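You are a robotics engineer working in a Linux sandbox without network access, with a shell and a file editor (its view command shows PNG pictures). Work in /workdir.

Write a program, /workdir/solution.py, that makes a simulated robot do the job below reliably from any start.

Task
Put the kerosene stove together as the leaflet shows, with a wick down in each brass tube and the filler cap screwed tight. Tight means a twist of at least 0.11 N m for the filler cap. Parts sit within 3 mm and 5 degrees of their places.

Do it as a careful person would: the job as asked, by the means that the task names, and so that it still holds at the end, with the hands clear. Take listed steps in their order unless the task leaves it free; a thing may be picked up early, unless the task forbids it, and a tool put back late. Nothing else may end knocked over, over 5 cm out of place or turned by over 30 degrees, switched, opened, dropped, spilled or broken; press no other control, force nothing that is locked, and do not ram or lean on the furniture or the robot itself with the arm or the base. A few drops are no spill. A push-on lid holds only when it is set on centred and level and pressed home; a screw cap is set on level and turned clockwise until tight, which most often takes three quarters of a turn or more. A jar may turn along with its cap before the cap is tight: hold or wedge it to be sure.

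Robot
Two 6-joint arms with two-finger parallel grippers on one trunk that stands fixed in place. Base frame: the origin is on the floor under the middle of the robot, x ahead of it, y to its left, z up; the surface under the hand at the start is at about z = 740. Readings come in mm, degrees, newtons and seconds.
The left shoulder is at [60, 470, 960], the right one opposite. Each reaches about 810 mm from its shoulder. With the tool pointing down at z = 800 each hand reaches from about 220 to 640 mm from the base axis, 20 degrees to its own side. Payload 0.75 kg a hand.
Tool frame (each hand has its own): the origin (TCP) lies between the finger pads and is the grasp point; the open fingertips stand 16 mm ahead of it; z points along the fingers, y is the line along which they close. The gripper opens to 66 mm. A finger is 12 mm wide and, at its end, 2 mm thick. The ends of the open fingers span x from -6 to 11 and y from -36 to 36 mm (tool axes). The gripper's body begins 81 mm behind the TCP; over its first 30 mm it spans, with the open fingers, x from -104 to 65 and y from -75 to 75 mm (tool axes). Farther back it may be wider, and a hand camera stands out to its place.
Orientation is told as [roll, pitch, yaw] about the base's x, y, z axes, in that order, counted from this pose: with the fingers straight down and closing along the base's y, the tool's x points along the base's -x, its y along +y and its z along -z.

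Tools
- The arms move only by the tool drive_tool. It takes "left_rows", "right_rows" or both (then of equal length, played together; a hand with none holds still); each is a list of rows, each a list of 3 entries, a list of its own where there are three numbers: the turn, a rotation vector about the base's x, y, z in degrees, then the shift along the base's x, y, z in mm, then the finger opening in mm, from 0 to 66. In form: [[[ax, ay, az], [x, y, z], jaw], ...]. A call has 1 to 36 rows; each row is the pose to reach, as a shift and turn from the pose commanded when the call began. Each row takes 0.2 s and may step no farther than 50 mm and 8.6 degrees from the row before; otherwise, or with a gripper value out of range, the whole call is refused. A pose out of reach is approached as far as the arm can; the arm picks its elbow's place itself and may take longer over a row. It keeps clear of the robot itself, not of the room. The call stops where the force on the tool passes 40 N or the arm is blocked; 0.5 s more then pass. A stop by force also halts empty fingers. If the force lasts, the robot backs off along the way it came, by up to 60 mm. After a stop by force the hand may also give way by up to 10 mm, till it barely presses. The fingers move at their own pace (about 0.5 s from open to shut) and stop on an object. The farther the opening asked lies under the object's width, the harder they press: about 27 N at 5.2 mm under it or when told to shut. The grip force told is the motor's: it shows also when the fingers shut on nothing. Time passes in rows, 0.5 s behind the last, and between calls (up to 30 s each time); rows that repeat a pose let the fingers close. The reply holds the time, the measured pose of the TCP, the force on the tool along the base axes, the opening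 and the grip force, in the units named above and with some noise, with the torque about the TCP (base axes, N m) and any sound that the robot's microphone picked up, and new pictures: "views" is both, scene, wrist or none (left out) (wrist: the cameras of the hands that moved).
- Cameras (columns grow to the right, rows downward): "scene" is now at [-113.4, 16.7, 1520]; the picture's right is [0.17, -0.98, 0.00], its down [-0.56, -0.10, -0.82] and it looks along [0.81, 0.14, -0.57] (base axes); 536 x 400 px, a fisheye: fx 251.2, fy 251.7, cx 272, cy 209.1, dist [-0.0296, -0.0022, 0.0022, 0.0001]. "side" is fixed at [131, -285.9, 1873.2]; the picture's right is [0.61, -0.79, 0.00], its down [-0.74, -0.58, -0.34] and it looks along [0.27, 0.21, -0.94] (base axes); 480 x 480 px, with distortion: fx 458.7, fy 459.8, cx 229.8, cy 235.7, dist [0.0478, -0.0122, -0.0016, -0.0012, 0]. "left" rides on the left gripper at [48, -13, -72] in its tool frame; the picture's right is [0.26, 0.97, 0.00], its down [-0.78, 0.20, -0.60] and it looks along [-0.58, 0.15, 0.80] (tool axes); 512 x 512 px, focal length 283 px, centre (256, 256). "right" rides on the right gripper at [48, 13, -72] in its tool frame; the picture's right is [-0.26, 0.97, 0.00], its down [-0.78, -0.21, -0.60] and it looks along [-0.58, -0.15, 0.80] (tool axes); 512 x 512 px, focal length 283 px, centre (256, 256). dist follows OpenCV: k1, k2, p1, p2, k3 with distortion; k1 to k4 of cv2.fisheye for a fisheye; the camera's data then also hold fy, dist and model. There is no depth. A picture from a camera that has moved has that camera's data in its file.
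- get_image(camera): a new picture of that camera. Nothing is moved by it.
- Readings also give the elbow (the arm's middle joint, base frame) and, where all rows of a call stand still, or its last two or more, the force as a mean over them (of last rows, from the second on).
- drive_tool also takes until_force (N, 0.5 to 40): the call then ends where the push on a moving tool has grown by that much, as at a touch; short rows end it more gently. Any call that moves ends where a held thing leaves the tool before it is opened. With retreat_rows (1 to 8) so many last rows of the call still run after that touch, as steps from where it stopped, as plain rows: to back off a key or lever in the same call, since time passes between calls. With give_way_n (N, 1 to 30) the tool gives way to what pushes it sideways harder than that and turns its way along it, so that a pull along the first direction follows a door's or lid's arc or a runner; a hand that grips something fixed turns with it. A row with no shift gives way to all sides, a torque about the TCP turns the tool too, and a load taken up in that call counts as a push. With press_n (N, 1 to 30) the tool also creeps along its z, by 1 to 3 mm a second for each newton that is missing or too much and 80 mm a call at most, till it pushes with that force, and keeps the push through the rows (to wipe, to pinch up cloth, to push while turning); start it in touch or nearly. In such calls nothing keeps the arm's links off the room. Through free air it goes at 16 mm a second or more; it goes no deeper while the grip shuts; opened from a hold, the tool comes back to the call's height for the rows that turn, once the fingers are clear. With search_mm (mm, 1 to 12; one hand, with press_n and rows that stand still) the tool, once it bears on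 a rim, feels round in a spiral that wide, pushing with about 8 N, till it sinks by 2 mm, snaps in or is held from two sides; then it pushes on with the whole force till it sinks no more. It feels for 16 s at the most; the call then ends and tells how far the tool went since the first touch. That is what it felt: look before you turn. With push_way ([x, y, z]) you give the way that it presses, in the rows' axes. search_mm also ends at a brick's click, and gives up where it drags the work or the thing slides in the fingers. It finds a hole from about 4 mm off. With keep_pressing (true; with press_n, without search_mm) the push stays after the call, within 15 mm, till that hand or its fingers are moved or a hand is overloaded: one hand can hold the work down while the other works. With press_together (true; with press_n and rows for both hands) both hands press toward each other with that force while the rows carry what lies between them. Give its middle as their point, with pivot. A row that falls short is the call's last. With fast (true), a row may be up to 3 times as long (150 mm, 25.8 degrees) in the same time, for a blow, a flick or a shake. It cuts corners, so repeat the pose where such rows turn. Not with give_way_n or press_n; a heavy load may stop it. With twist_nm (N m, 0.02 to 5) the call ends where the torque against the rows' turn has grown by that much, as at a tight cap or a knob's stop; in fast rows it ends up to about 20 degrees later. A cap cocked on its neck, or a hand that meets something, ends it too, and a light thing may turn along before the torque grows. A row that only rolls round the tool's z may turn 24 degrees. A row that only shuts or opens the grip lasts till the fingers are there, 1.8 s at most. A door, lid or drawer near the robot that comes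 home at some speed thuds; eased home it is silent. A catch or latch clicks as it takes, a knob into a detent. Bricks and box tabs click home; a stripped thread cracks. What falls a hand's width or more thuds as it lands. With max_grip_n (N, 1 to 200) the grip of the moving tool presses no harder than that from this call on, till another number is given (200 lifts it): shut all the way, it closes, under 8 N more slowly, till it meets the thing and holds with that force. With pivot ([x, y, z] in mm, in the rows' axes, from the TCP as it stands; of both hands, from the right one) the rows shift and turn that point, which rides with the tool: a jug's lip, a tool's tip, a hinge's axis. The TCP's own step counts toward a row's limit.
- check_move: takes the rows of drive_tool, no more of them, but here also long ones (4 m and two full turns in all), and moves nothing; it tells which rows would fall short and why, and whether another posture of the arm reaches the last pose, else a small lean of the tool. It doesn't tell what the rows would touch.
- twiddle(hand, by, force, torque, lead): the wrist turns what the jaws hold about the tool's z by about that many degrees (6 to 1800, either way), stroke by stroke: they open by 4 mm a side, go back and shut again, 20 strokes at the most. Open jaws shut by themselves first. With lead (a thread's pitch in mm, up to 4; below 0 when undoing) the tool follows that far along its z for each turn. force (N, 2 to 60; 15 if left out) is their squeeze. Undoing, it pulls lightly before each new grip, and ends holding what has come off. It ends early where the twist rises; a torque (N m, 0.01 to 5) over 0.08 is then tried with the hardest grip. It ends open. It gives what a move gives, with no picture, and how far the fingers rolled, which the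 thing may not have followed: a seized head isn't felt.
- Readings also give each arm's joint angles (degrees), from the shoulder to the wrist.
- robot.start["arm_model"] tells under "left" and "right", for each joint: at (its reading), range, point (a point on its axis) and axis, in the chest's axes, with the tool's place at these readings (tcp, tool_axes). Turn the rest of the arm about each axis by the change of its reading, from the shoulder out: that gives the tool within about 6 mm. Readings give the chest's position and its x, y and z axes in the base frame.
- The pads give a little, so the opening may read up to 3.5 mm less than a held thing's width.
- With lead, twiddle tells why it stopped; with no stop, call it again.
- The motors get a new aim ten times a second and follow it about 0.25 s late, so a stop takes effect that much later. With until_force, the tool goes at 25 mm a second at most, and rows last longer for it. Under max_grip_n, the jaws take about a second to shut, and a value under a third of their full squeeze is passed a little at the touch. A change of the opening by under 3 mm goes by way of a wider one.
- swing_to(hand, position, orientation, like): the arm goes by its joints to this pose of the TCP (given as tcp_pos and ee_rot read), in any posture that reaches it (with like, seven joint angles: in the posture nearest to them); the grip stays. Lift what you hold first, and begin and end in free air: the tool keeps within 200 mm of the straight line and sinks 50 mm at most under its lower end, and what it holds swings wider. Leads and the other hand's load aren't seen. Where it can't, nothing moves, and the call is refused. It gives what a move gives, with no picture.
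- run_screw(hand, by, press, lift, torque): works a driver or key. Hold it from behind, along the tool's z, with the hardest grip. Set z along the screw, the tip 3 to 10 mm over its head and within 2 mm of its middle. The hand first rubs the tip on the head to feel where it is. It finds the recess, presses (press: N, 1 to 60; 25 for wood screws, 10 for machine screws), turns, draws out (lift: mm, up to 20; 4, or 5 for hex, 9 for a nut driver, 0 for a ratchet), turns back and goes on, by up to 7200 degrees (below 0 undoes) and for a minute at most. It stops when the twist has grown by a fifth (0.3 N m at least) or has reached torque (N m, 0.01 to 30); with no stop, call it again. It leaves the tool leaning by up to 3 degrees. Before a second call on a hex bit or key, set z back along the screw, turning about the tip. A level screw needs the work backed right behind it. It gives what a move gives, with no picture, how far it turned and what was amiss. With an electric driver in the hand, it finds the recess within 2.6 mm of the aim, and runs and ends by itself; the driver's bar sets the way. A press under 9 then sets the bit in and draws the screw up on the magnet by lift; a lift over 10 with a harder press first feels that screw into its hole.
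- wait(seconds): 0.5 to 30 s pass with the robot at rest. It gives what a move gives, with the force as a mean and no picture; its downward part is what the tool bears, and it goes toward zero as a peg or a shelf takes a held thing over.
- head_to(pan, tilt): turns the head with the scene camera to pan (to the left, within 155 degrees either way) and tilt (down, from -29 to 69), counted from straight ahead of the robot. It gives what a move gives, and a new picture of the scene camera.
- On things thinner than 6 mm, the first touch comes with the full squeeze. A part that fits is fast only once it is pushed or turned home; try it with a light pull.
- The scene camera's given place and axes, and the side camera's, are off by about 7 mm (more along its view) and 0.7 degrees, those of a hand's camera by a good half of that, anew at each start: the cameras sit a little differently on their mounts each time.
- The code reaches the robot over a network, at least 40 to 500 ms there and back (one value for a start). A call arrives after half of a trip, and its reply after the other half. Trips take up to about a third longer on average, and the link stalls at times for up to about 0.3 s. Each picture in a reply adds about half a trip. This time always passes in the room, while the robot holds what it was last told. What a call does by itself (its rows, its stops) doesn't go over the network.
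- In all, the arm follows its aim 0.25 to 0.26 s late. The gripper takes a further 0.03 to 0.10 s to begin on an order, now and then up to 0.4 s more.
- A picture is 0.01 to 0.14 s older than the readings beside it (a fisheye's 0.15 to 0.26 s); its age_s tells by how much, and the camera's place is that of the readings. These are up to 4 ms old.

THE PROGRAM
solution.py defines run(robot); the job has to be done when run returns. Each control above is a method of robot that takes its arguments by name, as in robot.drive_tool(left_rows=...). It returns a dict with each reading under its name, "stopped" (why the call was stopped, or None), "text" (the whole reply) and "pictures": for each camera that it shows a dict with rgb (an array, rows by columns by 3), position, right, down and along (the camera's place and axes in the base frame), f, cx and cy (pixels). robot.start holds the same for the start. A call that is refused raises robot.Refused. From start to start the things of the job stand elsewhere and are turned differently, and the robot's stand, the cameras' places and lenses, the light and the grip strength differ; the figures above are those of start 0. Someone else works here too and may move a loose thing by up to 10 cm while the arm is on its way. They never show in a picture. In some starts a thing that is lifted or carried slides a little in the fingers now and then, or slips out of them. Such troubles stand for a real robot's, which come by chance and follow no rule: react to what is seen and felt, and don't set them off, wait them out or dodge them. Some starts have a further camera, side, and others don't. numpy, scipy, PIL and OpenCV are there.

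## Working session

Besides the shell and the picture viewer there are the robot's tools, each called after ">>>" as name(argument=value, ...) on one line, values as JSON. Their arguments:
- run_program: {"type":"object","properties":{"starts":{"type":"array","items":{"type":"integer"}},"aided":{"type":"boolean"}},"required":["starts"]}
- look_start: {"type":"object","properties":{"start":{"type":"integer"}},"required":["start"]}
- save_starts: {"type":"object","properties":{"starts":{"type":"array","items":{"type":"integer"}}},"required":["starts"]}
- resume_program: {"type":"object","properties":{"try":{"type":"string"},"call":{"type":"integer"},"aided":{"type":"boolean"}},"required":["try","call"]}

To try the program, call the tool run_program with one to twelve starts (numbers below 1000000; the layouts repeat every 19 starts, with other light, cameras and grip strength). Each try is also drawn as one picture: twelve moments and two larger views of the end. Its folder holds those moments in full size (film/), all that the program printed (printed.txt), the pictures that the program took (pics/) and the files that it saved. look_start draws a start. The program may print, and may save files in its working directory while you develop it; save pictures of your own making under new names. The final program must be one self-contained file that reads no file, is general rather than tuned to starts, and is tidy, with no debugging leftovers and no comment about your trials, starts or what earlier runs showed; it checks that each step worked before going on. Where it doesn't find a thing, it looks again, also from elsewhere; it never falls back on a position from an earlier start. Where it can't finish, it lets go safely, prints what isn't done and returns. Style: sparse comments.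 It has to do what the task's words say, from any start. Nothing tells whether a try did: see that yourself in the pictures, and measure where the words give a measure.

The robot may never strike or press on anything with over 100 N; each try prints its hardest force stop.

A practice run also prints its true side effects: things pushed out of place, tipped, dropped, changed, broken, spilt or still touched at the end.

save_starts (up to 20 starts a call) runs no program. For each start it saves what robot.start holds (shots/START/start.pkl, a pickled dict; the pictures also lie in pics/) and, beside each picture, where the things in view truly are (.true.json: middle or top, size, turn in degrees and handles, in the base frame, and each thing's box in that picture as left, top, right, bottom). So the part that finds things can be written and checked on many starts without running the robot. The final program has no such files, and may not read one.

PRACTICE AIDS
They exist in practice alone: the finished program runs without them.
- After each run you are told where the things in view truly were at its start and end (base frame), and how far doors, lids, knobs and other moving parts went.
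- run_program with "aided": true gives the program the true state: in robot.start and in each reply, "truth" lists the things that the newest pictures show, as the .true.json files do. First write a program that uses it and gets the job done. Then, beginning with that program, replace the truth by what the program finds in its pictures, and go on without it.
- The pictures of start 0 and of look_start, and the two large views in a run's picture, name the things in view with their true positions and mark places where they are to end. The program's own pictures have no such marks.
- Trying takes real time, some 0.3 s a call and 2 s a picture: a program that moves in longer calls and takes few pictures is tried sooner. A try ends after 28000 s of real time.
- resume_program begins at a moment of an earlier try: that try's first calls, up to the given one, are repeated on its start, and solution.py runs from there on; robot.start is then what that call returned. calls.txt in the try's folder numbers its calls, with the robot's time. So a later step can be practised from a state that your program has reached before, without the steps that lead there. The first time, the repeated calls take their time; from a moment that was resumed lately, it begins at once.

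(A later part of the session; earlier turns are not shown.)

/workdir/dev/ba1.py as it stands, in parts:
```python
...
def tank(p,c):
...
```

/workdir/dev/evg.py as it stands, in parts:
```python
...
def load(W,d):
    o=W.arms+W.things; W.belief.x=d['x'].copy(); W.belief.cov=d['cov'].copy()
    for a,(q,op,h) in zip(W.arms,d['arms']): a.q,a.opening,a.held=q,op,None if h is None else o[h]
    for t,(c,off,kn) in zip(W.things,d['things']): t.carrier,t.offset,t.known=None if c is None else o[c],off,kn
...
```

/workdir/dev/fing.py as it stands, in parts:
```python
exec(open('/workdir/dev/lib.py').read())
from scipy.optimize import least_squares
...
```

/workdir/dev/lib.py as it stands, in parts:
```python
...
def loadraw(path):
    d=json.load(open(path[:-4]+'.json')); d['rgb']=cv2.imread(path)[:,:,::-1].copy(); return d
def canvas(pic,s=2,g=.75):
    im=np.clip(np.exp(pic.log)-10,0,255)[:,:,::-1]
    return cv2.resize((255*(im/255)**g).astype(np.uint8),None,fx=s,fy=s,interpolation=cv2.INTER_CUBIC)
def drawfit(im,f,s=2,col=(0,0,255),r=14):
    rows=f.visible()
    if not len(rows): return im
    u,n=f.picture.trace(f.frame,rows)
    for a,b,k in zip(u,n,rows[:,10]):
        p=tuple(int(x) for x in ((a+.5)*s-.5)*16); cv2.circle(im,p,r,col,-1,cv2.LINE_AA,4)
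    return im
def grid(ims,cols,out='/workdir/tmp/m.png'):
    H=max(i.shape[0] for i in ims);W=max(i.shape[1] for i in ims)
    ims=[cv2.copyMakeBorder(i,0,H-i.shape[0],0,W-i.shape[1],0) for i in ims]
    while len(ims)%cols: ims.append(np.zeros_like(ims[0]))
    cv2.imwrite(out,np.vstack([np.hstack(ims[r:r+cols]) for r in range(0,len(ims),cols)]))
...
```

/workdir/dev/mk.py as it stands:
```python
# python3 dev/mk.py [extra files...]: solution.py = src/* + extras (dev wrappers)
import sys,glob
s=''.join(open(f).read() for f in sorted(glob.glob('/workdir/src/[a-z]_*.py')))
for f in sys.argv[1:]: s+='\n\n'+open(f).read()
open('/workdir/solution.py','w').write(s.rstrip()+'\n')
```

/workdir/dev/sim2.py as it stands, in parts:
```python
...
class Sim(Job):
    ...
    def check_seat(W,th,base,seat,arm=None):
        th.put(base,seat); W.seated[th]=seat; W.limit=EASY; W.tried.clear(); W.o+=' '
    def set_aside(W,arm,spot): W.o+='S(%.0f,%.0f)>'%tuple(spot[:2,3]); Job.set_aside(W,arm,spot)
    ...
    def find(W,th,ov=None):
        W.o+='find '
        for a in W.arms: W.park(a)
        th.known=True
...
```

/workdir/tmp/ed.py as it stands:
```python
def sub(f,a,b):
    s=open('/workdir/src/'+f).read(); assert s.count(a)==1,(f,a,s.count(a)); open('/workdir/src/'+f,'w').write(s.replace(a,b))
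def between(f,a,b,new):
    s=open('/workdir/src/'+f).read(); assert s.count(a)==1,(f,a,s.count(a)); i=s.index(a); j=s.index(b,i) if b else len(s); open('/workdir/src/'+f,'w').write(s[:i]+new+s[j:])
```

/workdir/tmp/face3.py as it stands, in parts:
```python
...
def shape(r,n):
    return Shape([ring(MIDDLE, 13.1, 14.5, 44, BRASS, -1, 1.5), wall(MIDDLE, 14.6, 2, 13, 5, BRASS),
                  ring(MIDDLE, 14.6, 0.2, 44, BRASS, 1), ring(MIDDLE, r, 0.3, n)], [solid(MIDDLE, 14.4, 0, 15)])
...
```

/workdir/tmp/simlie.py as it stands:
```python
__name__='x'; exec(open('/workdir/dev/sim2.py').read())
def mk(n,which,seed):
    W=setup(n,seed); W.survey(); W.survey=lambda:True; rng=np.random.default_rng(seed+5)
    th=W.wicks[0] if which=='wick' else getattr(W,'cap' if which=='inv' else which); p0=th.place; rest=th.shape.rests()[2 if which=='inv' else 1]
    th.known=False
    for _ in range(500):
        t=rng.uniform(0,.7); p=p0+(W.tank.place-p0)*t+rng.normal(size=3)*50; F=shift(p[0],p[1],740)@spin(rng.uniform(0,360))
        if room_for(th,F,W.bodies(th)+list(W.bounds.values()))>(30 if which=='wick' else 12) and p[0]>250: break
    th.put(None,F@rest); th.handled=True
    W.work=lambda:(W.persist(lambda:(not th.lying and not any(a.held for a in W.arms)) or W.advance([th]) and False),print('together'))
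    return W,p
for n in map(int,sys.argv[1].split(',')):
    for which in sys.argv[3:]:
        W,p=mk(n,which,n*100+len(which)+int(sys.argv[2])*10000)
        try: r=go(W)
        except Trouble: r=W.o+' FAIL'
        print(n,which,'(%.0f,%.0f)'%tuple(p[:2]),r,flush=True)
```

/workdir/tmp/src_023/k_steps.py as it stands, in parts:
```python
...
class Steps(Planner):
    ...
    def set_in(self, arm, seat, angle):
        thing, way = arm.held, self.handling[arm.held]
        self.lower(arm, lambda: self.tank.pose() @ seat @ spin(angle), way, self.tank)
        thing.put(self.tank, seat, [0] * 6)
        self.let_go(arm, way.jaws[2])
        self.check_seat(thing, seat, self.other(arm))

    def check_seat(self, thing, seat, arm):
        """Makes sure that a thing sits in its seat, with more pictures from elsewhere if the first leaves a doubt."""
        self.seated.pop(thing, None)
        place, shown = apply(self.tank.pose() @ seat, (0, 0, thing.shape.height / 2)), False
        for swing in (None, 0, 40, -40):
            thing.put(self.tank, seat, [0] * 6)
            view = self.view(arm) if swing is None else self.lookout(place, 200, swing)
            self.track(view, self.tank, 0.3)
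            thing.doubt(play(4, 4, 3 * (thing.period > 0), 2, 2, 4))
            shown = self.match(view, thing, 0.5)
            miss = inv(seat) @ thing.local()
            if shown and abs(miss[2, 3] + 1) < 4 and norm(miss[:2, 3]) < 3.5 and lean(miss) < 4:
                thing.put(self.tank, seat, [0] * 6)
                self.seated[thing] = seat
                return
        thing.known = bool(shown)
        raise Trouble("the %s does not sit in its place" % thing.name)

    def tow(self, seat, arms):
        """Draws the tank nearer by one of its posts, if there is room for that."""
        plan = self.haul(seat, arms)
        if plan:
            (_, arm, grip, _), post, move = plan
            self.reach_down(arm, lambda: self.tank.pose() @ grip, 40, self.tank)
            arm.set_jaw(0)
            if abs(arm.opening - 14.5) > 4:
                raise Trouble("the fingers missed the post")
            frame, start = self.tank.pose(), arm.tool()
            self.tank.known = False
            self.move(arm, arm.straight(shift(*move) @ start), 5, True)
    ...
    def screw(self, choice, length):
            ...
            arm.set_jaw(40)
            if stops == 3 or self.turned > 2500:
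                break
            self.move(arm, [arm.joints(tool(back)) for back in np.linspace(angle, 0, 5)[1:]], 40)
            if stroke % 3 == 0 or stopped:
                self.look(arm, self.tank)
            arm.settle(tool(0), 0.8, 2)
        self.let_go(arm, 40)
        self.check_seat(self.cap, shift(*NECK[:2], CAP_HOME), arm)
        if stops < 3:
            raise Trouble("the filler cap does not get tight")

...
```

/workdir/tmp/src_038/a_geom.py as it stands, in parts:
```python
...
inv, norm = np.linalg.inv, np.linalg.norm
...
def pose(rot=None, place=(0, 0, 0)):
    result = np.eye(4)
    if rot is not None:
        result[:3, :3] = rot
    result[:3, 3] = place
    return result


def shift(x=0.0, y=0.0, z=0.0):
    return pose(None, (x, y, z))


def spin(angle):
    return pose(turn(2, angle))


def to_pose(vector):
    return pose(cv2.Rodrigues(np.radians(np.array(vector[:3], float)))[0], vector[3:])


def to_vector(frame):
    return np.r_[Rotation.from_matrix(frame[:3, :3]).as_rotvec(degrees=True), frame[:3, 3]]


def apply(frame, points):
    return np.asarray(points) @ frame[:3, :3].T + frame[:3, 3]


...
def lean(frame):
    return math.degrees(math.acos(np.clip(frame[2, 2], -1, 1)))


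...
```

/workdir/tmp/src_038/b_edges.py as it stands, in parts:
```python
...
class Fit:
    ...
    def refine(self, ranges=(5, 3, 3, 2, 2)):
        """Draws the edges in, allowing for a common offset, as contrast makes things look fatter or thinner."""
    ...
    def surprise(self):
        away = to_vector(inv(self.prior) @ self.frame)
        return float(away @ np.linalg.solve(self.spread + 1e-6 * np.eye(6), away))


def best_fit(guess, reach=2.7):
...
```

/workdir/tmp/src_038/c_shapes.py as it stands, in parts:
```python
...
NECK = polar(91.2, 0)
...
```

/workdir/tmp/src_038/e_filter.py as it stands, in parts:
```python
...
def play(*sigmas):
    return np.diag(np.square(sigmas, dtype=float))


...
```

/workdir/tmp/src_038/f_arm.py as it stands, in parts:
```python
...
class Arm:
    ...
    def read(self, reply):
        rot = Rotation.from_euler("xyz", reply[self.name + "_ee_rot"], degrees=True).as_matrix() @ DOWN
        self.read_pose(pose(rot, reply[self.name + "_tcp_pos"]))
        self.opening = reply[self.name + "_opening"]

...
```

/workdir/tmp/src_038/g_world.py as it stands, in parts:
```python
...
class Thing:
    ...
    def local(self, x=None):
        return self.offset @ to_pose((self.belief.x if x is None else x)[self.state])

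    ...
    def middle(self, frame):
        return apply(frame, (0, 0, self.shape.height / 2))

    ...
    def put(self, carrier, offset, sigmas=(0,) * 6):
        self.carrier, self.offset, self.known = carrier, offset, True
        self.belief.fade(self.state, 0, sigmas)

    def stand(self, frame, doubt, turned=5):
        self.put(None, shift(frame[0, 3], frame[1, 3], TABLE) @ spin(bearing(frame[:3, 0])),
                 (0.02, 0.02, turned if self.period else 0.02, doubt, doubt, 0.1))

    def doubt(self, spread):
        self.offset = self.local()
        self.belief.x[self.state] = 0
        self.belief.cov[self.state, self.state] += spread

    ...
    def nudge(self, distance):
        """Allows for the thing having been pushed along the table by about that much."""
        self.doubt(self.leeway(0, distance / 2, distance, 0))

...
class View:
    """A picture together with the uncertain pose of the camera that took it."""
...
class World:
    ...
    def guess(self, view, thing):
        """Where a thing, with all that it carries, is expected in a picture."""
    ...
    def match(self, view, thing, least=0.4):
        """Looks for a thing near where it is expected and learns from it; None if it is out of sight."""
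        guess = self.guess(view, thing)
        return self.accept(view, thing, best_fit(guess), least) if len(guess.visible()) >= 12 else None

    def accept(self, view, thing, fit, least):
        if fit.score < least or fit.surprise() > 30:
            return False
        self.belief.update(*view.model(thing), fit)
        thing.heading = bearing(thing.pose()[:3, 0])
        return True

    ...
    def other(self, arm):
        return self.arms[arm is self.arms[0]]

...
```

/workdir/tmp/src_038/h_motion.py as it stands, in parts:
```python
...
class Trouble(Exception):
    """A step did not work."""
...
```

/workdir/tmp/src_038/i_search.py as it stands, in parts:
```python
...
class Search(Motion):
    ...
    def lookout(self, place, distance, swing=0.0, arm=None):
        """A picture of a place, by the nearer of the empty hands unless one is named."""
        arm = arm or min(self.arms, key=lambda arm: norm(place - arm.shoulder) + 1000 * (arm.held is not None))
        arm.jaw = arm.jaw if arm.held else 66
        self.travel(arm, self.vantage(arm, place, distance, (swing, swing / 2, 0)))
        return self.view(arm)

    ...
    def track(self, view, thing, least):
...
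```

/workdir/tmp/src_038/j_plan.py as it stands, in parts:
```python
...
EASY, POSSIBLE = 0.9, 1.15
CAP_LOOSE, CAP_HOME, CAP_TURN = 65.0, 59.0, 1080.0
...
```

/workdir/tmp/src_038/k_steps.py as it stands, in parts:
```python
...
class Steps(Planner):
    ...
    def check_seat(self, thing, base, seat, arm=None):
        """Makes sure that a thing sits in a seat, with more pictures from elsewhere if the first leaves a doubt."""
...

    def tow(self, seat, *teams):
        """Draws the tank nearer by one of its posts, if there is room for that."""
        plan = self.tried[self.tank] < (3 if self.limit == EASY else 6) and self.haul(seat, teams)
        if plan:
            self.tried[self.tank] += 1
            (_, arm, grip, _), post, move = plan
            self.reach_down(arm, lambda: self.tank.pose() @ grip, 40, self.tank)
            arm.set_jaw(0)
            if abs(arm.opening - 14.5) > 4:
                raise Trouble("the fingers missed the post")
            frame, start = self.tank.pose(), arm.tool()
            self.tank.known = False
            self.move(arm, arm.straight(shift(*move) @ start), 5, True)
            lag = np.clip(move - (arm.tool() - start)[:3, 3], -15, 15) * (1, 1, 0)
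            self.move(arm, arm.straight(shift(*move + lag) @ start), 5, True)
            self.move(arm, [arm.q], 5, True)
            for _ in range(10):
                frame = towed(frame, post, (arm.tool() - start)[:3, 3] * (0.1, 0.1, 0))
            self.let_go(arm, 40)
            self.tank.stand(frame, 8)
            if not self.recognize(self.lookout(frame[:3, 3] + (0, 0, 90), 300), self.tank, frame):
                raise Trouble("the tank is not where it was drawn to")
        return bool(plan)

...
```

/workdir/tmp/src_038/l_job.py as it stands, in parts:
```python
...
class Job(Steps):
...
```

```bash
cd /workdir; cat > tmp/c414.py <<'E'
exec(open('/workdir/dev/lib.py').read())
class FR:
    def __init__(s,n): s.start=pickle.load(open(f'/workdir/shots/{n}/start.pkl','rb'))
run='/workdir/runs/039_start414/pics/'
W=Job(FR(414))
def V(n):
    f=glob.glob(run+'%03d_*.png'%n)[0]; arm=W.arms['left' in f]
    return View(loadraw(f),arm)
W.tank.stand(shift(418,-77,740)@spin(-86-90),1,1)
fs=sorted(int(f.split('/')[-1][:3]) for f in glob.glob(run+'0[0-6]?_[lr]*.png'))
for n in fs[2:]:
    v=V(n); print(n,v.arm.name,W.match(v,W.tank),end='; ')
print()
W.tank.stand(shift(417,-80,740)@spin(-84-90),1,1)
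W.cap.put(W.tank,shift(*NECK[:2],CAP_HOME))
for w,s in zip(W.wicks,W.handling[W.wicks[0]].seats): w.put(W.tank,s)
for t in (W.narrow,W.wide): t.put(W.tank,shift(z=92))
ims=[]
for n in (537,540,542,544):
    th=W.shield; seat=shift(z=92); th.put(W.tank,seat); v=V(n)
    W.tank.nudge(.1); f=best_fit(W.guess(v,W.tank)); W.accept(v,W.tank,f,.3); print(n,'tank %.2f n%d s%.0f'%(f.score,f.count,f.surprise()))
    th.doubt(play(4,4,0,2,2,4)); g=best_fit(W.guess(v,th)); print('  shield %.2f n%d s%.0f'%(g.score,g.count,g.surprise()),to_vector(inv(g.prior)@g.frame))
    ok=W.accept(v,th,g,.5); print('  ',ok,to_vector(inv(seat)@th.local()))
    th.put(W.tank,seat); h=W.guess(v,th).refine((2,2)); print('  at seat %.2f n%d'%(h.score,h.count))
    im=canvas(v.picture); drawfit(im,f,col=(0,255,0)); drawfit(im,g); ims.append(im[:750,150:900])
grid(ims,2)
E
python3 tmp/c414.py; grep -h -B3 "= check_seat" runs/034*/log.txt | grep -E "see (heat shield|wide sleeve|narrow sleeve|pan support|filler cap)" | awk '{print $3,$4,$5,$6,$7}' | sort | awk '{a[$1$2]=a[$1$2]" "$3":"$4} END{for(k in a)print k,a[k]}'
```

```text
9 right True; 14 left True; 17 left True; 21 right None; 26 left None; 31 right True; 33 right None; 36 right True; 38 right True; 42 right True; 44 right True; 49 left True; 51 left True; 54 left True; 56 left True; 60 right None; 63 right None; 66 right None; 
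537 tank 0.55 n526 s4
  shield 0.65 n181 s4 [-0.01 -0.13  0.01 -3.19 -2.25 -2.2 ]
   True [-0.02 -0.12  0.   -3.09 -2.19 -2.14]
  at seat 0.45 n181
540 tank 0.58 n459 s4
  shield 0.56 n159 s7 [ 2.44 -2.41 -0.    3.8   2.95 -1.99]
   True [ 2.44 -2.41  0.    3.74  2.9  -1.97]
  at seat 0.50 n153
542 tank 0.50 n427 s2
  shield 0.59 n150 s7 [ 3.63 -0.96 -0.    1.35  4.71 -2.62]
   True [ 3.64 -0.96  0.    1.33  4.63 -2.61]
  at seat 0.48 n142
544 tank 0.60 n465 s3
  shield 0.56 n129 s7 [ 0.17  1.79 -0.   -4.5  -1.55 -4.1 ]
   True [ 0.17  1.8   0.   -4.42 -1.52 -4.07]
  at seat 0.58 n144
widesleeve  ok:0.51/0 ok:0.51/3 ok:0.55/0 ok:0.60/1 ok:0.62/0 ok:0.63/2 ok:0.65/0 ok:0.65/4 ok:0.69/0 ok:0.69/0 ok:0.73/1 ok:0.74/1
fillercap  ok:0.56/0 ok:0.58/0 ok:0.63/0 ok:0.67/0 ok:0.69/1 ok:0.73/1 ok:0.77/0 ok:0.81/0 ok:0.81/0 ok:0.81/0 ok:0.82/0 ok:0.83/0 ok:0.84/0 ok:0.85/0 ok:0.85/0 ok:0.85/0 ok:0.86/0 ok:0.86/0 ok:0.86/0 ok:0.87/0 ok:0.88/0 ok:0.89/0
narrowsleeve  ok:0.56/0 ok:0.62/0 ok:0.62/0 ok:0.63/0 ok:0.63/0 ok:0.64/0 ok:0.71/0 ok:0.73/0 ok:0.74/0 ok:0.77/0 ok:0.81/0
pansupport  ok:0.58/0 ok:0.61/0 ok:0.61/0 ok:0.61/1 ok:0.61/1 ok:0.64/0 ok:0.66/0 ok:0.67/0 ok:0.68/0 ok:0.69/0 ok:0.74/0
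heatshield  ok:0.66/2 ok:0.66/2 ok:0.70/1 ok:0.73/1 ok:0.73/2 ok:0.73/2 ok:0.74/1 ok:0.74/1 ok:0.74/1 ok:0.75/3 ok:0.78/1
```

View /workdir/tmp/m.png

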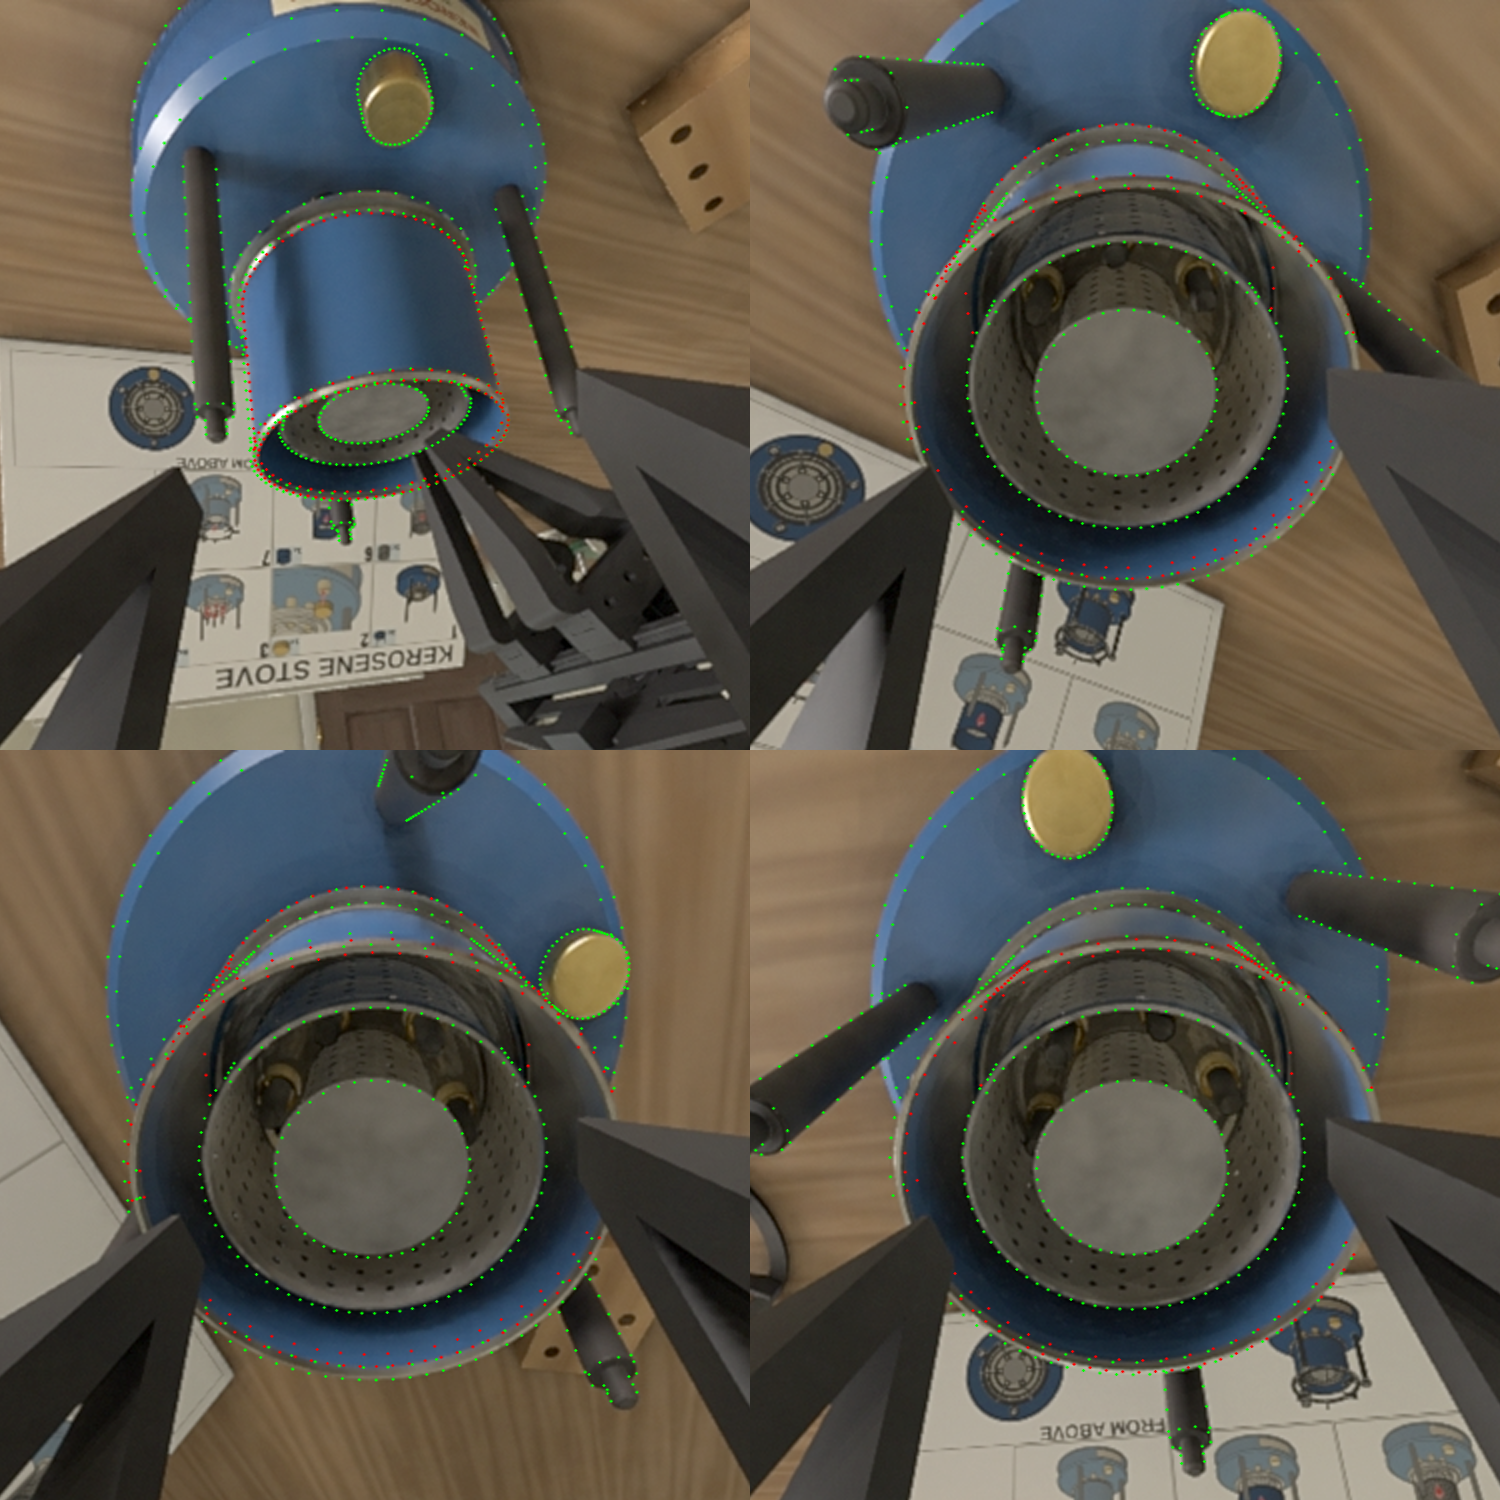

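```bash
cd /workdir; python3 - <<'E'
import glob,re,numpy as np,collections
D=collections.defaultdict(list)
for f in glob.glob('runs/02[67]*/log.txt')+glob.glob('runs/034*/log.txt'):
    L=open(f).read().split('\n')
    for i,l in enumerate(L):
        if '= check_seat' in l:
            m=re.search(r'see (.*) (ok|NO) ([\d.]+)/\d+ n\d+ \[(.*)\]',L[i-1])
            if m: v=np.array(m[4].split(),float); D[m[1]].append((float(m[3]),np.hypot(*v[:2]),np.hypot(*v[3:5]),v[5]))
        if 'TROUBLE in check_seat' in l: print(f,*L[i-8:i+1],sep='\n   ')
np.set_printoptions(precision=2,suppress=True)
for k,v in D.items(): v=np.array(v); print(k,len(v),'min',v.min(0),'med',np.median(v,0),'max',v.max(0))
E
ls runs/039_start416/pics | grep png | sed 's/.png//' | awk -F_ '$1>565' | tr '\n' ' '; sed -n 458,468p runs/039_start412/calls.txt
```

```text
runs/034_start206/log.txt
   [119] RECOVER
   [120]   jaw 12.2 op 12.0 grip 0 F[-0.5 -0.5 -0.5] T[ 3.  4. -6.]
   [123]   see tank ok 0.73/1 n387 [ 0.   0.  -0.   0.9  0.4 -0.6]
   [123]   see filler cap NO 0.39/6 n27 [-0.7 -0.9  0.  -2.5  2.3 -6.4]
   [125]   see tank ok 0.65/1 n427 [-0.   0.   0.   1.   0.1 -0.2]
   [125]   see filler cap NO 0.44/10 n35 [ 0.  -2.7 -0.  -4.8 -1.3 -7.7]
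   [127]   see tank ok 0.71/3 n362 [ 0.1  0.  -0.  -0.5  1.9 -0.7]
   [127]   see filler cap NO 0.45/6 n25 [ 0.2 -0.6  0.  -2.1  0.  -9.1]
   [127] TROUBLE in check_seat the filler cap does not sit in its place
filler cap 68 min [ 0.56  0.2   0.1  -0.5 ] med [0.81 0.99 0.45 0.6 ] max [0.93 2.4  0.86 2.7 ]
wick 204 min [ 0.5  0.   0.  -2.3] med [0.82 0.4  0.3  0.5 ] max [0.98 2.19 1.28 1.4 ]
narrow sleeve 34 min [ 0.54  0.1   0.1  -1.6 ] med [ 0.66  0.86  0.6  -0.9 ] max [0.81 1.94 1.2  0.  ]
wide sleeve 34 min [ 0.51  0.14  0.28 -4.8 ] med [ 0.64  0.74  1.22 -0.55] max [0.77 3.4  2.97 0.7 ]
heat shield 34 min [ 0.6   0.    1.14 -2.3 ] med [ 0.71  0.29  2.31 -1.2 ] max [ 0.8   1.08  3.26 -0.1 ]
pan support 34 min [ 0.52  0.    0.   -2.8 ] med [0.65 0.28 0.81 0.2 ] max [0.74 2.88 1.5  1.2 ]
566_right 569_left 572_left 574_left 577_left 585_right 588_right 590_right 593_scene 595_left 597_left 599_left 601_left 605_left 610_left 613_right 614_left 619_right 620_left 626_right 627_left 630_right 633_right 636_left 638_left 642_left 648_left 651_right 652_left 657_right 658_left 665_right 666_left 669_right 672_right 674_right 676_right 679_right 681_right 687_right 693_right 695_right 697_right 700_right 702_right 705_right 712_right 715_left 716_right 721_left 722_right 726_left 727_right 730_left 733_right 735_right 739_right 744_right 747_left 748_right 750_left 751_right 758_left 759_right 762_left 458 1098.8 s get_image
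459 1100.8 s drive_tool
460 1102.7 s drive_tool
461 1102.9 s get_image
462 1104.6 s drive_tool
463 1107.5 s drive_tool
464 1109.1 s drive_tool
465 1114.8 s drive_tool
466 1121.7 s drive_tool
467 1122.9 s head_to
468 1130.1 s drive_tool
```

```bash
cd /workdir; cat > tmp/c416.py <<'E'
exec(open('/workdir/dev/lib.py').read())
class FR:
    def __init__(s,n): s.start=pickle.load(open(f'/workdir/shots/{n}/start.pkl','rb'))
run='/workdir/runs/039_start416/pics/'
W=Job(FR(416))
def V(n):
    f=glob.glob(run+'%03d_*.png'%n)[0]; arm=W.arms['left' in f]
    return View(loadraw(f),arm)
W.tank.stand(shift(497,-62,740)@spin(91-90),1,1)
fs=sorted(int(f.split('/')[-1][:3]) for f in glob.glob(run+'0[0-5]?_[lr]*.png'))
for n in fs[2:]:
    v=V(n); W.match(v,W.tank)
W.tank.stand(shift(381,-105,740)@spin(75-90),3,2)
W.cap.put(W.tank,shift(*NECK[:2],CAP_HOME))
for w,s in zip(W.wicks,W.handling[W.wicks[0]].seats): w.put(W.tank,s)
for t in (W.narrow,W.wide): t.put(W.tank,shift(z=92))
ims=[]
for n in (585,588,590,630,669,672,674,676,693,695,697,730):
    th=W.wide if n<650 else W.shield; seat=shift(z=92); th.put(W.tank,seat); v=V(n)
    W.tank.nudge(1); f=best_fit(W.guess(v,W.tank)); W.accept(v,W.tank,f,.3); print(n,'tank %.2f n%d s%.0f'%(f.score,f.count,f.surprise()),end='')
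    th.doubt(play(4,4,0,2,2,4)); g=best_fit(W.guess(v,th)); print('  %s %.2f n%d s%.0f'%(th.name,g.score,g.count,g.surprise()),to_vector(inv(g.prior)@g.frame),end='')
    th.put(W.tank,seat); h=W.guess(v,th).refine((2,2)); print('  at seat %.2f n%d'%(h.score,h.count))
    im=canvas(v.picture); drawfit(im,g,r=24); im=cv2.resize(im[:750,150:900],(400,400),interpolation=cv2.INTER_AREA); cv2.putText(im,str(n),(4,16),0,.55,(0,255,255),2); ims.append(im)
grid(ims,4)
E
python3 tmp/c416.py
```

```text
585 tank 0.42 n400 s1  wide sleeve 0.39 n98 s20 [ 2.77 -1.53 -0.   -7.19  0.66 -9.95]  at seat 0.20 n137
588 tank 0.40 n410 s1  wide sleeve 0.28 n72 s12 [ 8.78  0.19  0.03 -0.11 -2.65 -9.36]  at seat 0.21 n140
590 tank 0.43 n348 s2  wide sleeve 0.30 n96 s7 [-1.84 -6.31 -0.01  1.09  2.86 -5.14]  at seat 0.24 n136
630 tank 0.47 n386 s2  wide sleeve 0.56 n123 s1 [-0.29  1.38  0.   -1.07  1.12 -1.  ]  at seat 0.44 n127
669 tank 0.49 n457 s2  heat shield 0.60 n172 s6 [-1.8   0.38  0.02  1.17  4.   -5.66]  at seat 0.41 n182
672 tank 0.50 n429 s4  heat shield 0.56 n152 s7 [-3.04  1.97  0.   -2.93 -3.76 -3.53]  at seat 0.40 n147
674 tank 0.50 n420 s4  heat shield 0.56 n155 s8 [-3.64  0.05  0.    0.05 -5.21 -2.66]  at seat 0.47 n148
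676 tank 0.56 n391 s1  heat shield 0.50 n152 s7 [-1.25  2.94  0.   -3.86 -1.41 -5.29]  at seat 0.48 n149
693 tank 0.49 n423 s1  heat shield 0.56 n153 s7 [-2.88  2.19  0.   -2.86 -3.93 -3.04]  at seat 0.39 n149
695 tank 0.50 n422 s2  heat shield 0.56 n151 s8 [-3.46  0.53  0.   -0.45 -5.08 -2.71]  at seat 0.52 n149
697 tank 0.56 n400 s4  heat shield 0.56 n155 s7 [-1.02  3.2  -0.   -4.81 -1.5  -2.24]  at seat 0.52 n149
730 tank 0.69 n423 s3  heat shield 0.71 n181 s1 [ 0.08  0.03  0.01  1.04 -1.36 -0.97]  at seat 0.64 n181
```

View /workdir/tmp/m.png

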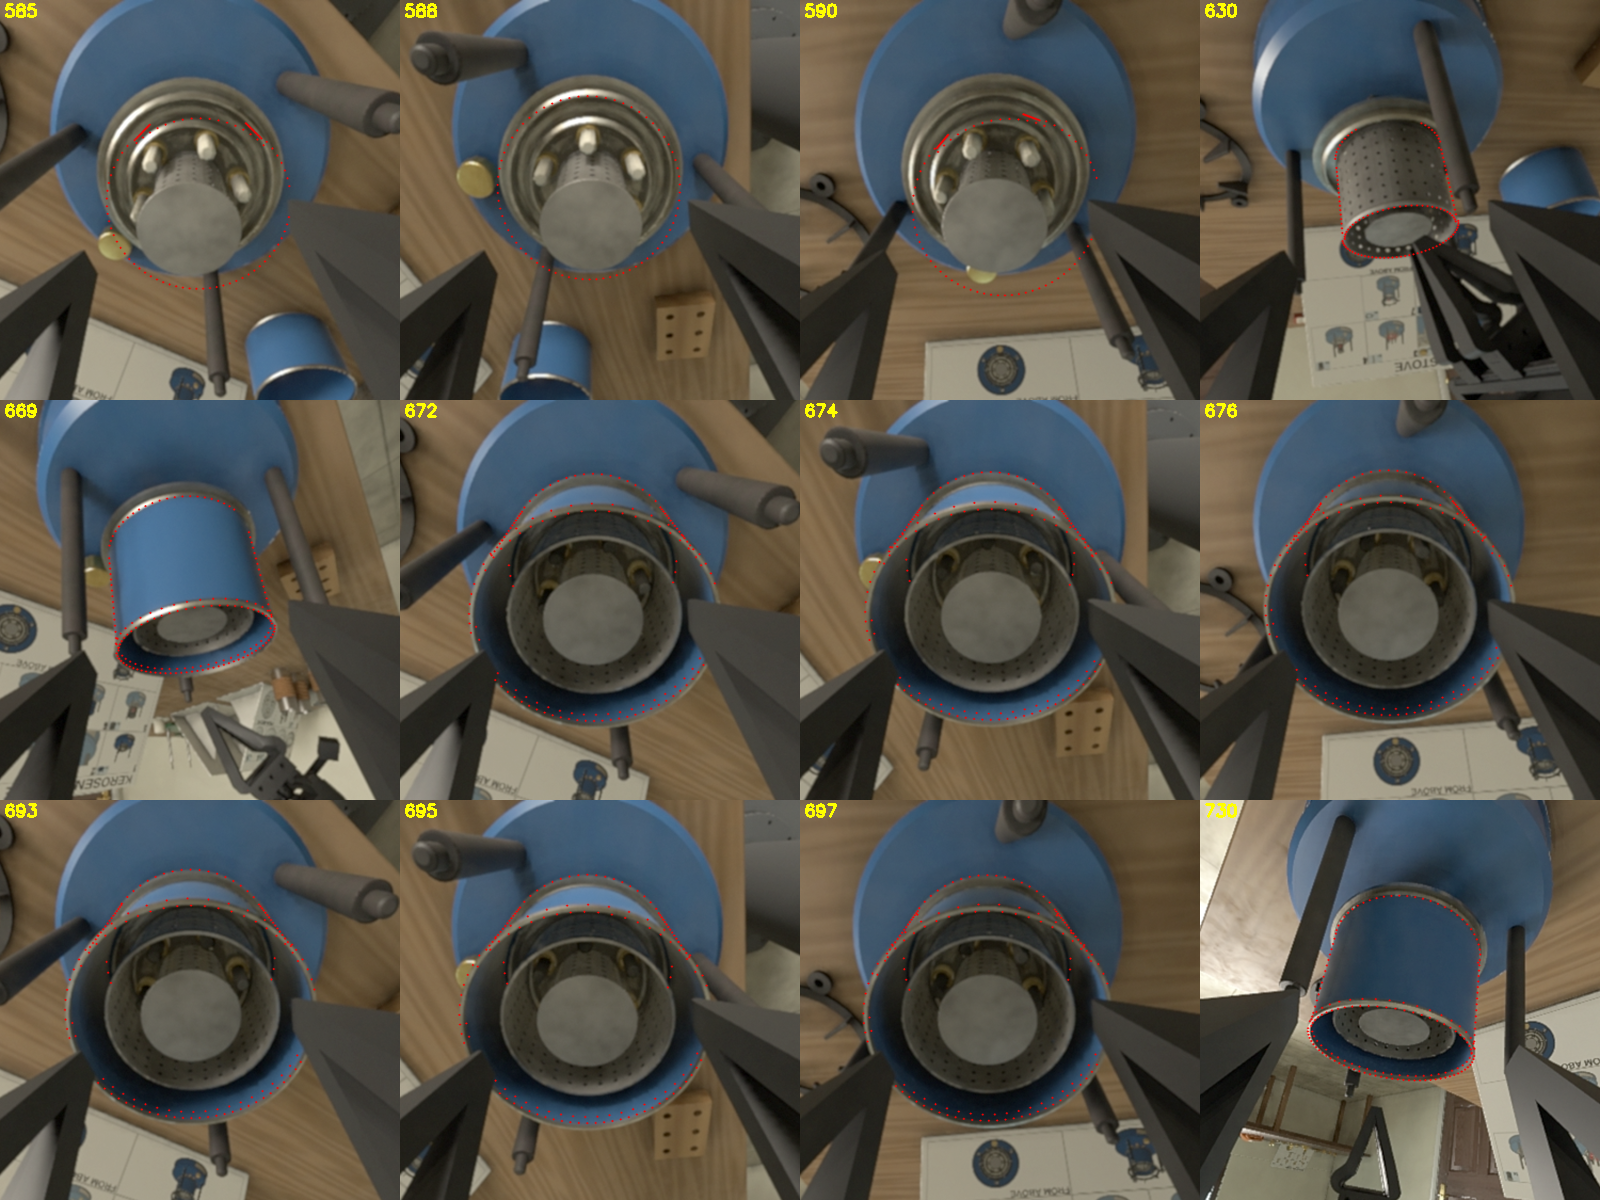

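```bash
cd /workdir; python3 - <<'E'
exec(open('/workdir/dev/lib.py').read())
H={'filler cap':14.5,'wick':54,'narrow sleeve':73,'wide sleeve':76,'heat shield':92,'pan support':22}
D=collections.defaultdict(list)
for f in glob.glob('runs/02[67]*/log.txt')+glob.glob('runs/034*/log.txt'):
    L=open(f).read().split('\n')
    for i,l in enumerate(L):
        if '= check_seat' in l:
            m=re.search(r'see (.*) (ok|NO) ([\d.]+)/\d+ n\d+ \[(.*)\]',L[i-1])
            if m: v=np.array(m[4].split(),float); D[m[1]].append((norm(v[3:5]),norm(apply(to_pose(v),(0,0,H[m[1]]))[:2])))
for k,v in D.items(): v=np.array(v); print(k,len(v),'foot/top med',np.median(v,0),'max',v.max(0))
E
python3 - <<'E'
exec(open('/workdir/tmp/ed.py').read())
import os; os.chdir('/workdir')
print(open('/workdir/tmp/ed.py').read())
E
grep -n "socket\|check_seat" src/*.py dev/sim2.py tmp/simlie.py
```

```text
filler cap 68 foot/top med [0.45 0.4 ] max [0.86 0.86]
wick 204 foot/top med [0.3  0.59] max [1.28 3.34]
narrow sleeve 34 foot/top med [0.6  1.07] max [1.2 2.1]
wide sleeve 34 foot/top med [1.22 1.31] max [2.97 4.84]
heat shield 34 foot/top med [2.31 2.65] max [3.26 4.19]
pan support 34 foot/top med [0.81 0.88] max [1.5  1.57]
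def sub(f,a,b):
    s=open('/workdir/src/'+f).read(); assert s.count(a)==1,(f,a,s.count(a)); open('/workdir/src/'+f,'w').write(s.replace(a,b))
def between(f,a,b,new):
    s=open('/workdir/src/'+f).read(); assert s.count(a)==1,(f,a,s.count(a)); i=s.index(a); j=s.index(b,i) if b else len(s); open('/workdir/src/'+f,'w').write(s[:i]+new+s[j:])

src/g_world.py:10:        self.handled, self.socket = False, None
src/k_steps.py:50:        thing.handled, thing.socket = True, (thing.carrier, thing.offset) if thing.carrier else None
src/k_steps.py:121:        thing.socket = self.tank, seat
src/k_steps.py:125:        self.check_seat(thing, self.tank, seat, self.other(arm))
src/k_steps.py:127:    def check_seat(self, thing, base, seat, arm=None):
src/k_steps.py:143:        thing.socket = None
src/k_steps.py:181:                self.cap.known, self.cap.socket = False, (self.tank, self.cap.offset)
src/k_steps.py:202:        self.check_seat(self.cap, self.tank, shift(*NECK[:2], CAP_HOME), arm)
src/l_job.py:104:            if not thing.known and thing.socket:
src/l_job.py:105:                self.check_seat(thing, *thing.socket)
dev/sim2.py:17:    def check_seat(W,th,base,seat,arm=None):
```

```bash
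cd /workdir; python3 - <<'E'
exec(open('/workdir/tmp/ed.py').read())
between('k_steps.py','    def check_seat(self, thing, base, seat, arm=None):','    def tow(self','''    def check_seat(self, thing, seat, arm):
        if not self.sits(thing, self.tank, seat, arm):
            raise Trouble("the %s does not sit in its place" % thing.name)

    def sits(self, thing, base, seat, arm=None):
        """Whether a thing sits in a seat, with more pictures from elsewhere if the first leaves a doubt."""
        self.seated.pop(thing, None)
        thing.socket, seen = (base, seat), None
        for swing in (None, 0, 40, -40)[arm is None:]:
            thing.put(base, seat)
            view = self.view(arm) if swing is None else self.lookout(thing.middle(base.pose() @ seat), 200, swing)
            self.track(view, base, 0.3)
            thing.doubt(play(4, 4, 3 * (thing.period > 0), 2, 2, 4))
            if self.match(view, thing, 0.5):
                seen = thing.local()
                miss = inv(seat) @ seen
                top = apply(miss, (0, 0, thing.shape.height))  # the foot is easily mixed up with the seat's rims
                if -6 < miss[2, 3] < 3 and norm(top[:2]) < 5 and lean(miss) < 4:
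                    thing.put(base, seat)
                    if base is self.tank:
                        self.seated[thing], self.limit = seat, EASY
                        self.tried.clear()
                    return True
        thing.known = False
        if seen is not None:
            thing.put(base, seen)
        return False

''')
sub('k_steps.py','self.check_seat(thing, self.tank, seat, self.other(arm))','self.check_seat(thing, seat, self.other(arm))')
sub('k_steps.py','self.check_seat(self.cap, self.tank, shift(*NECK[:2], CAP_HOME), arm)','self.check_seat(self.cap, shift(*NECK[:2], CAP_HOME), arm)')
sub('l_job.py','''            if not thing.known and thing.socket:
                self.check_seat(thing, *thing.socket)
            if not thing.known:
                self.find(thing)
''','''            unconfirmed = thing.carrier is self.tank and thing not in self.seated
            if thing.socket and (unconfirmed or not thing.known):
                self.sits(thing, *thing.socket)
            if not thing.known:
                self.find(thing)
                thing.socket = None
''')
E
sed -i 's/def check_seat(W,th,base,seat,arm=None):/def check_seat(W,th,seat,arm=None):/; s/th.put(base,seat); W.seated/th.put(W.tank,seat); W.seated/' dev/sim2.py
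cat > tmp/c5.py <<'E'
exec(open('/workdir/dev/lib.py').read())
class FR:
    def __init__(s,n): s.start=pickle.load(open(f'/workdir/shots/{n}/start.pkl','rb'))
for st,t0,t1,cases in ((414,(418,-77,-86),(417,-80,-84),[('shield',n) for n in (537,540,542,544,504)]+[('wide',504),('wide',472),('support',540),('support',537)]),
   (416,(497,-62,91),(381,-105,75),[('wide',n) for n in (585,588,590,630)]+[('shield',n) for n in (585,630,669,672,674,676,693,695,697,730)]+[('support',762),('support',672),('narrow',585)])):
    run='/workdir/runs/039_start%d/pics/'%st
    W=Job(FR(st))
    def V(n):
        f=glob.glob(run+'%03d_*.png'%n)[0]; return View(loadraw(f),W.arms['left' in f])
    W.tank.stand(shift(*t0[:2],740)@spin(t0[2]-90),1,1)
    for n in sorted(int(f.split('/')[-1][:3]) for f in glob.glob(run+'0[0-5]?_[lr]*.png'))[2:]: W.match(V(n),W.tank)
    W.cap.put(W.tank,shift(*NECK[:2],CAP_HOME))
    for w,s in zip(W.wicks,W.handling[W.wicks[0]].seats): w.put(W.tank,s)
    order=['narrow','wide','shield','support']
    for name,n in cases:
        W.tank.stand(shift(*t1[:2],740)@spin(t1[2]-90),2,1)
        for k in order: getattr(W,k).known=False
        for k in order[:order.index(name)]: getattr(W,k).put(W.tank,shift(z=92))
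        th=getattr(W,name); v=V(n); W.lookout=lambda *a:v
        try: r=W.sits(th,W.tank,W.handling[th].seats[0])
        except Trouble as e: r=e
        print(st,name,n,r,'known',th.known)
E
python3 tmp/c5.py
```

```text
414 shield 537 True known True
414 shield 540 True known True
414 shield 542 True known True
414 shield 544 True known True
414 shield 504 False known False
414 wide 504 True known True
414 wide 472 False known False
414 support 540 False known False
414 support 537 False known False
416 wide 585 False known False
416 wide 588 False known False
416 wide 590 False known False
416 wide 630 True known True
416 shield 585 False known False
416 shield 630 False known False
416 shield 669 False known True
416 shield 672 True known True
416 shield 674 True known True
416 shield 676 True known True
416 shield 693 True known True
416 shield 695 True known True
416 shield 697 True known True
416 shield 730 True known True
416 support 762 True known True
416 support 672 False known False
416 narrow 585 True known True
```

```bash
cd /workdir; python3 - <<'E'
exec(open('/workdir/tmp/ed.py').read())
sub('k_steps.py','''        thing.handled, thing.socket = True, (thing.carrier, thing.offset) if thing.carrier else None
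''','''        thing.handled = True
        thing.socket = (thing.socket or (thing.carrier, thing.offset)) if thing.carrier else None
''')
E
python3 dev/mk.py; python3 -m py_compile solution.py && echo ok; awk 'length>120' solution.py | wc -l; diff tmp/final_038.py solution.py; OMP_NUM_THREADS=1 python3 dev/sim2.py 3,13 1 -; cp solution.py tmp/final_040.py; cp -r src tmp/src_040
```

```text
ok
0
1511c1511,1512
<         thing.handled, thing.socket = True, (thing.carrier, thing.offset) if thing.carrier else None
---
>         thing.handled = True
>         thing.socket = (thing.socket or (thing.carrier, thing.offset)) if thing.carrier else None
1586c1587
<         self.check_seat(thing, self.tank, seat, self.other(arm))
---
>         self.check_seat(thing, seat, self.other(arm))
1588,1589c1589,1594
<     def check_seat(self, thing, base, seat, arm=None):
<         """Makes sure that a thing sits in a seat, with more pictures from elsewhere if the first leaves a doubt."""
---
>     def check_seat(self, thing, seat, arm):
>         if not self.sits(thing, self.tank, seat, arm):
>             raise Trouble("the %s does not sit in its place" % thing.name)
> 
>     def sits(self, thing, base, seat, arm=None):
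>         """Whether a thing sits in a seat, with more pictures from elsewhere if the first leaves a doubt."""
1590a1596
>         thing.socket, seen = (base, seat), None
1596,1605c1602,1615
<             thing.known = bool(self.match(view, thing, 0.5))
<             miss = inv(seat) @ thing.local()
<             if thing.known and abs(miss[2, 3] + 1) < 4 and norm(miss[:2, 3]) < 3.5 and lean(miss) < 4:
<                 thing.put(base, seat)
<                 if base is self.tank:
<                     self.seated[thing], self.limit = seat, EASY
<                     self.tried.clear()
<                 return
<         thing.socket = None
<         raise Trouble("the %s does not sit in its place" % thing.name)
---
>             if self.match(view, thing, 0.5):
>                 seen = thing.local()
>                 miss = inv(seat) @ seen
>                 top = apply(miss, (0, 0, thing.shape.height))  # the foot is easily mixed up with the seat's rims
>                 if -6 < miss[2, 3] < 3 and norm(top[:2]) < 5 and lean(miss) < 4:
>                     thing.put(base, seat)
>                     if base is self.tank:
>                         self.seated[thing], self.limit = seat, EASY
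>                         self.tried.clear()
>                     return True
>         thing.known = False
>         if seen is not None:
>             thing.put(base, seen)
>         return False
1663c1673
<         self.check_seat(self.cap, self.tank, shift(*NECK[:2], CAP_HOME), arm)
---
>         self.check_seat(self.cap, shift(*NECK[:2], CAP_HOME), arm)
1774,1775c1784,1786
<             if not thing.known and thing.socket:
<                 self.check_seat(thing, *thing.socket)
---
>             unconfirmed = thing.carrier is self.tank and thing not in self.seated
>             if thing.socket and (unconfirmed or not thing.known):
>                 self.sits(thing, *thing.socket)
1777a1789
>                 thing.socket = None
 3  (545,-99) | | l0S(325,0)>r0 (r20/60) | r35 r35 r25 r25 r15 r15 | r25 | l0S(340,-60)>r25 | l0S(340,-75)>r25 | r25  19s  
13  (567,-18) | | r20 (r30/50) | l45 l45 TOW(519,36) l25 l35 l35 l35 | r35 | l35 | l35 | TOW(471,-18) r25  10s  
```

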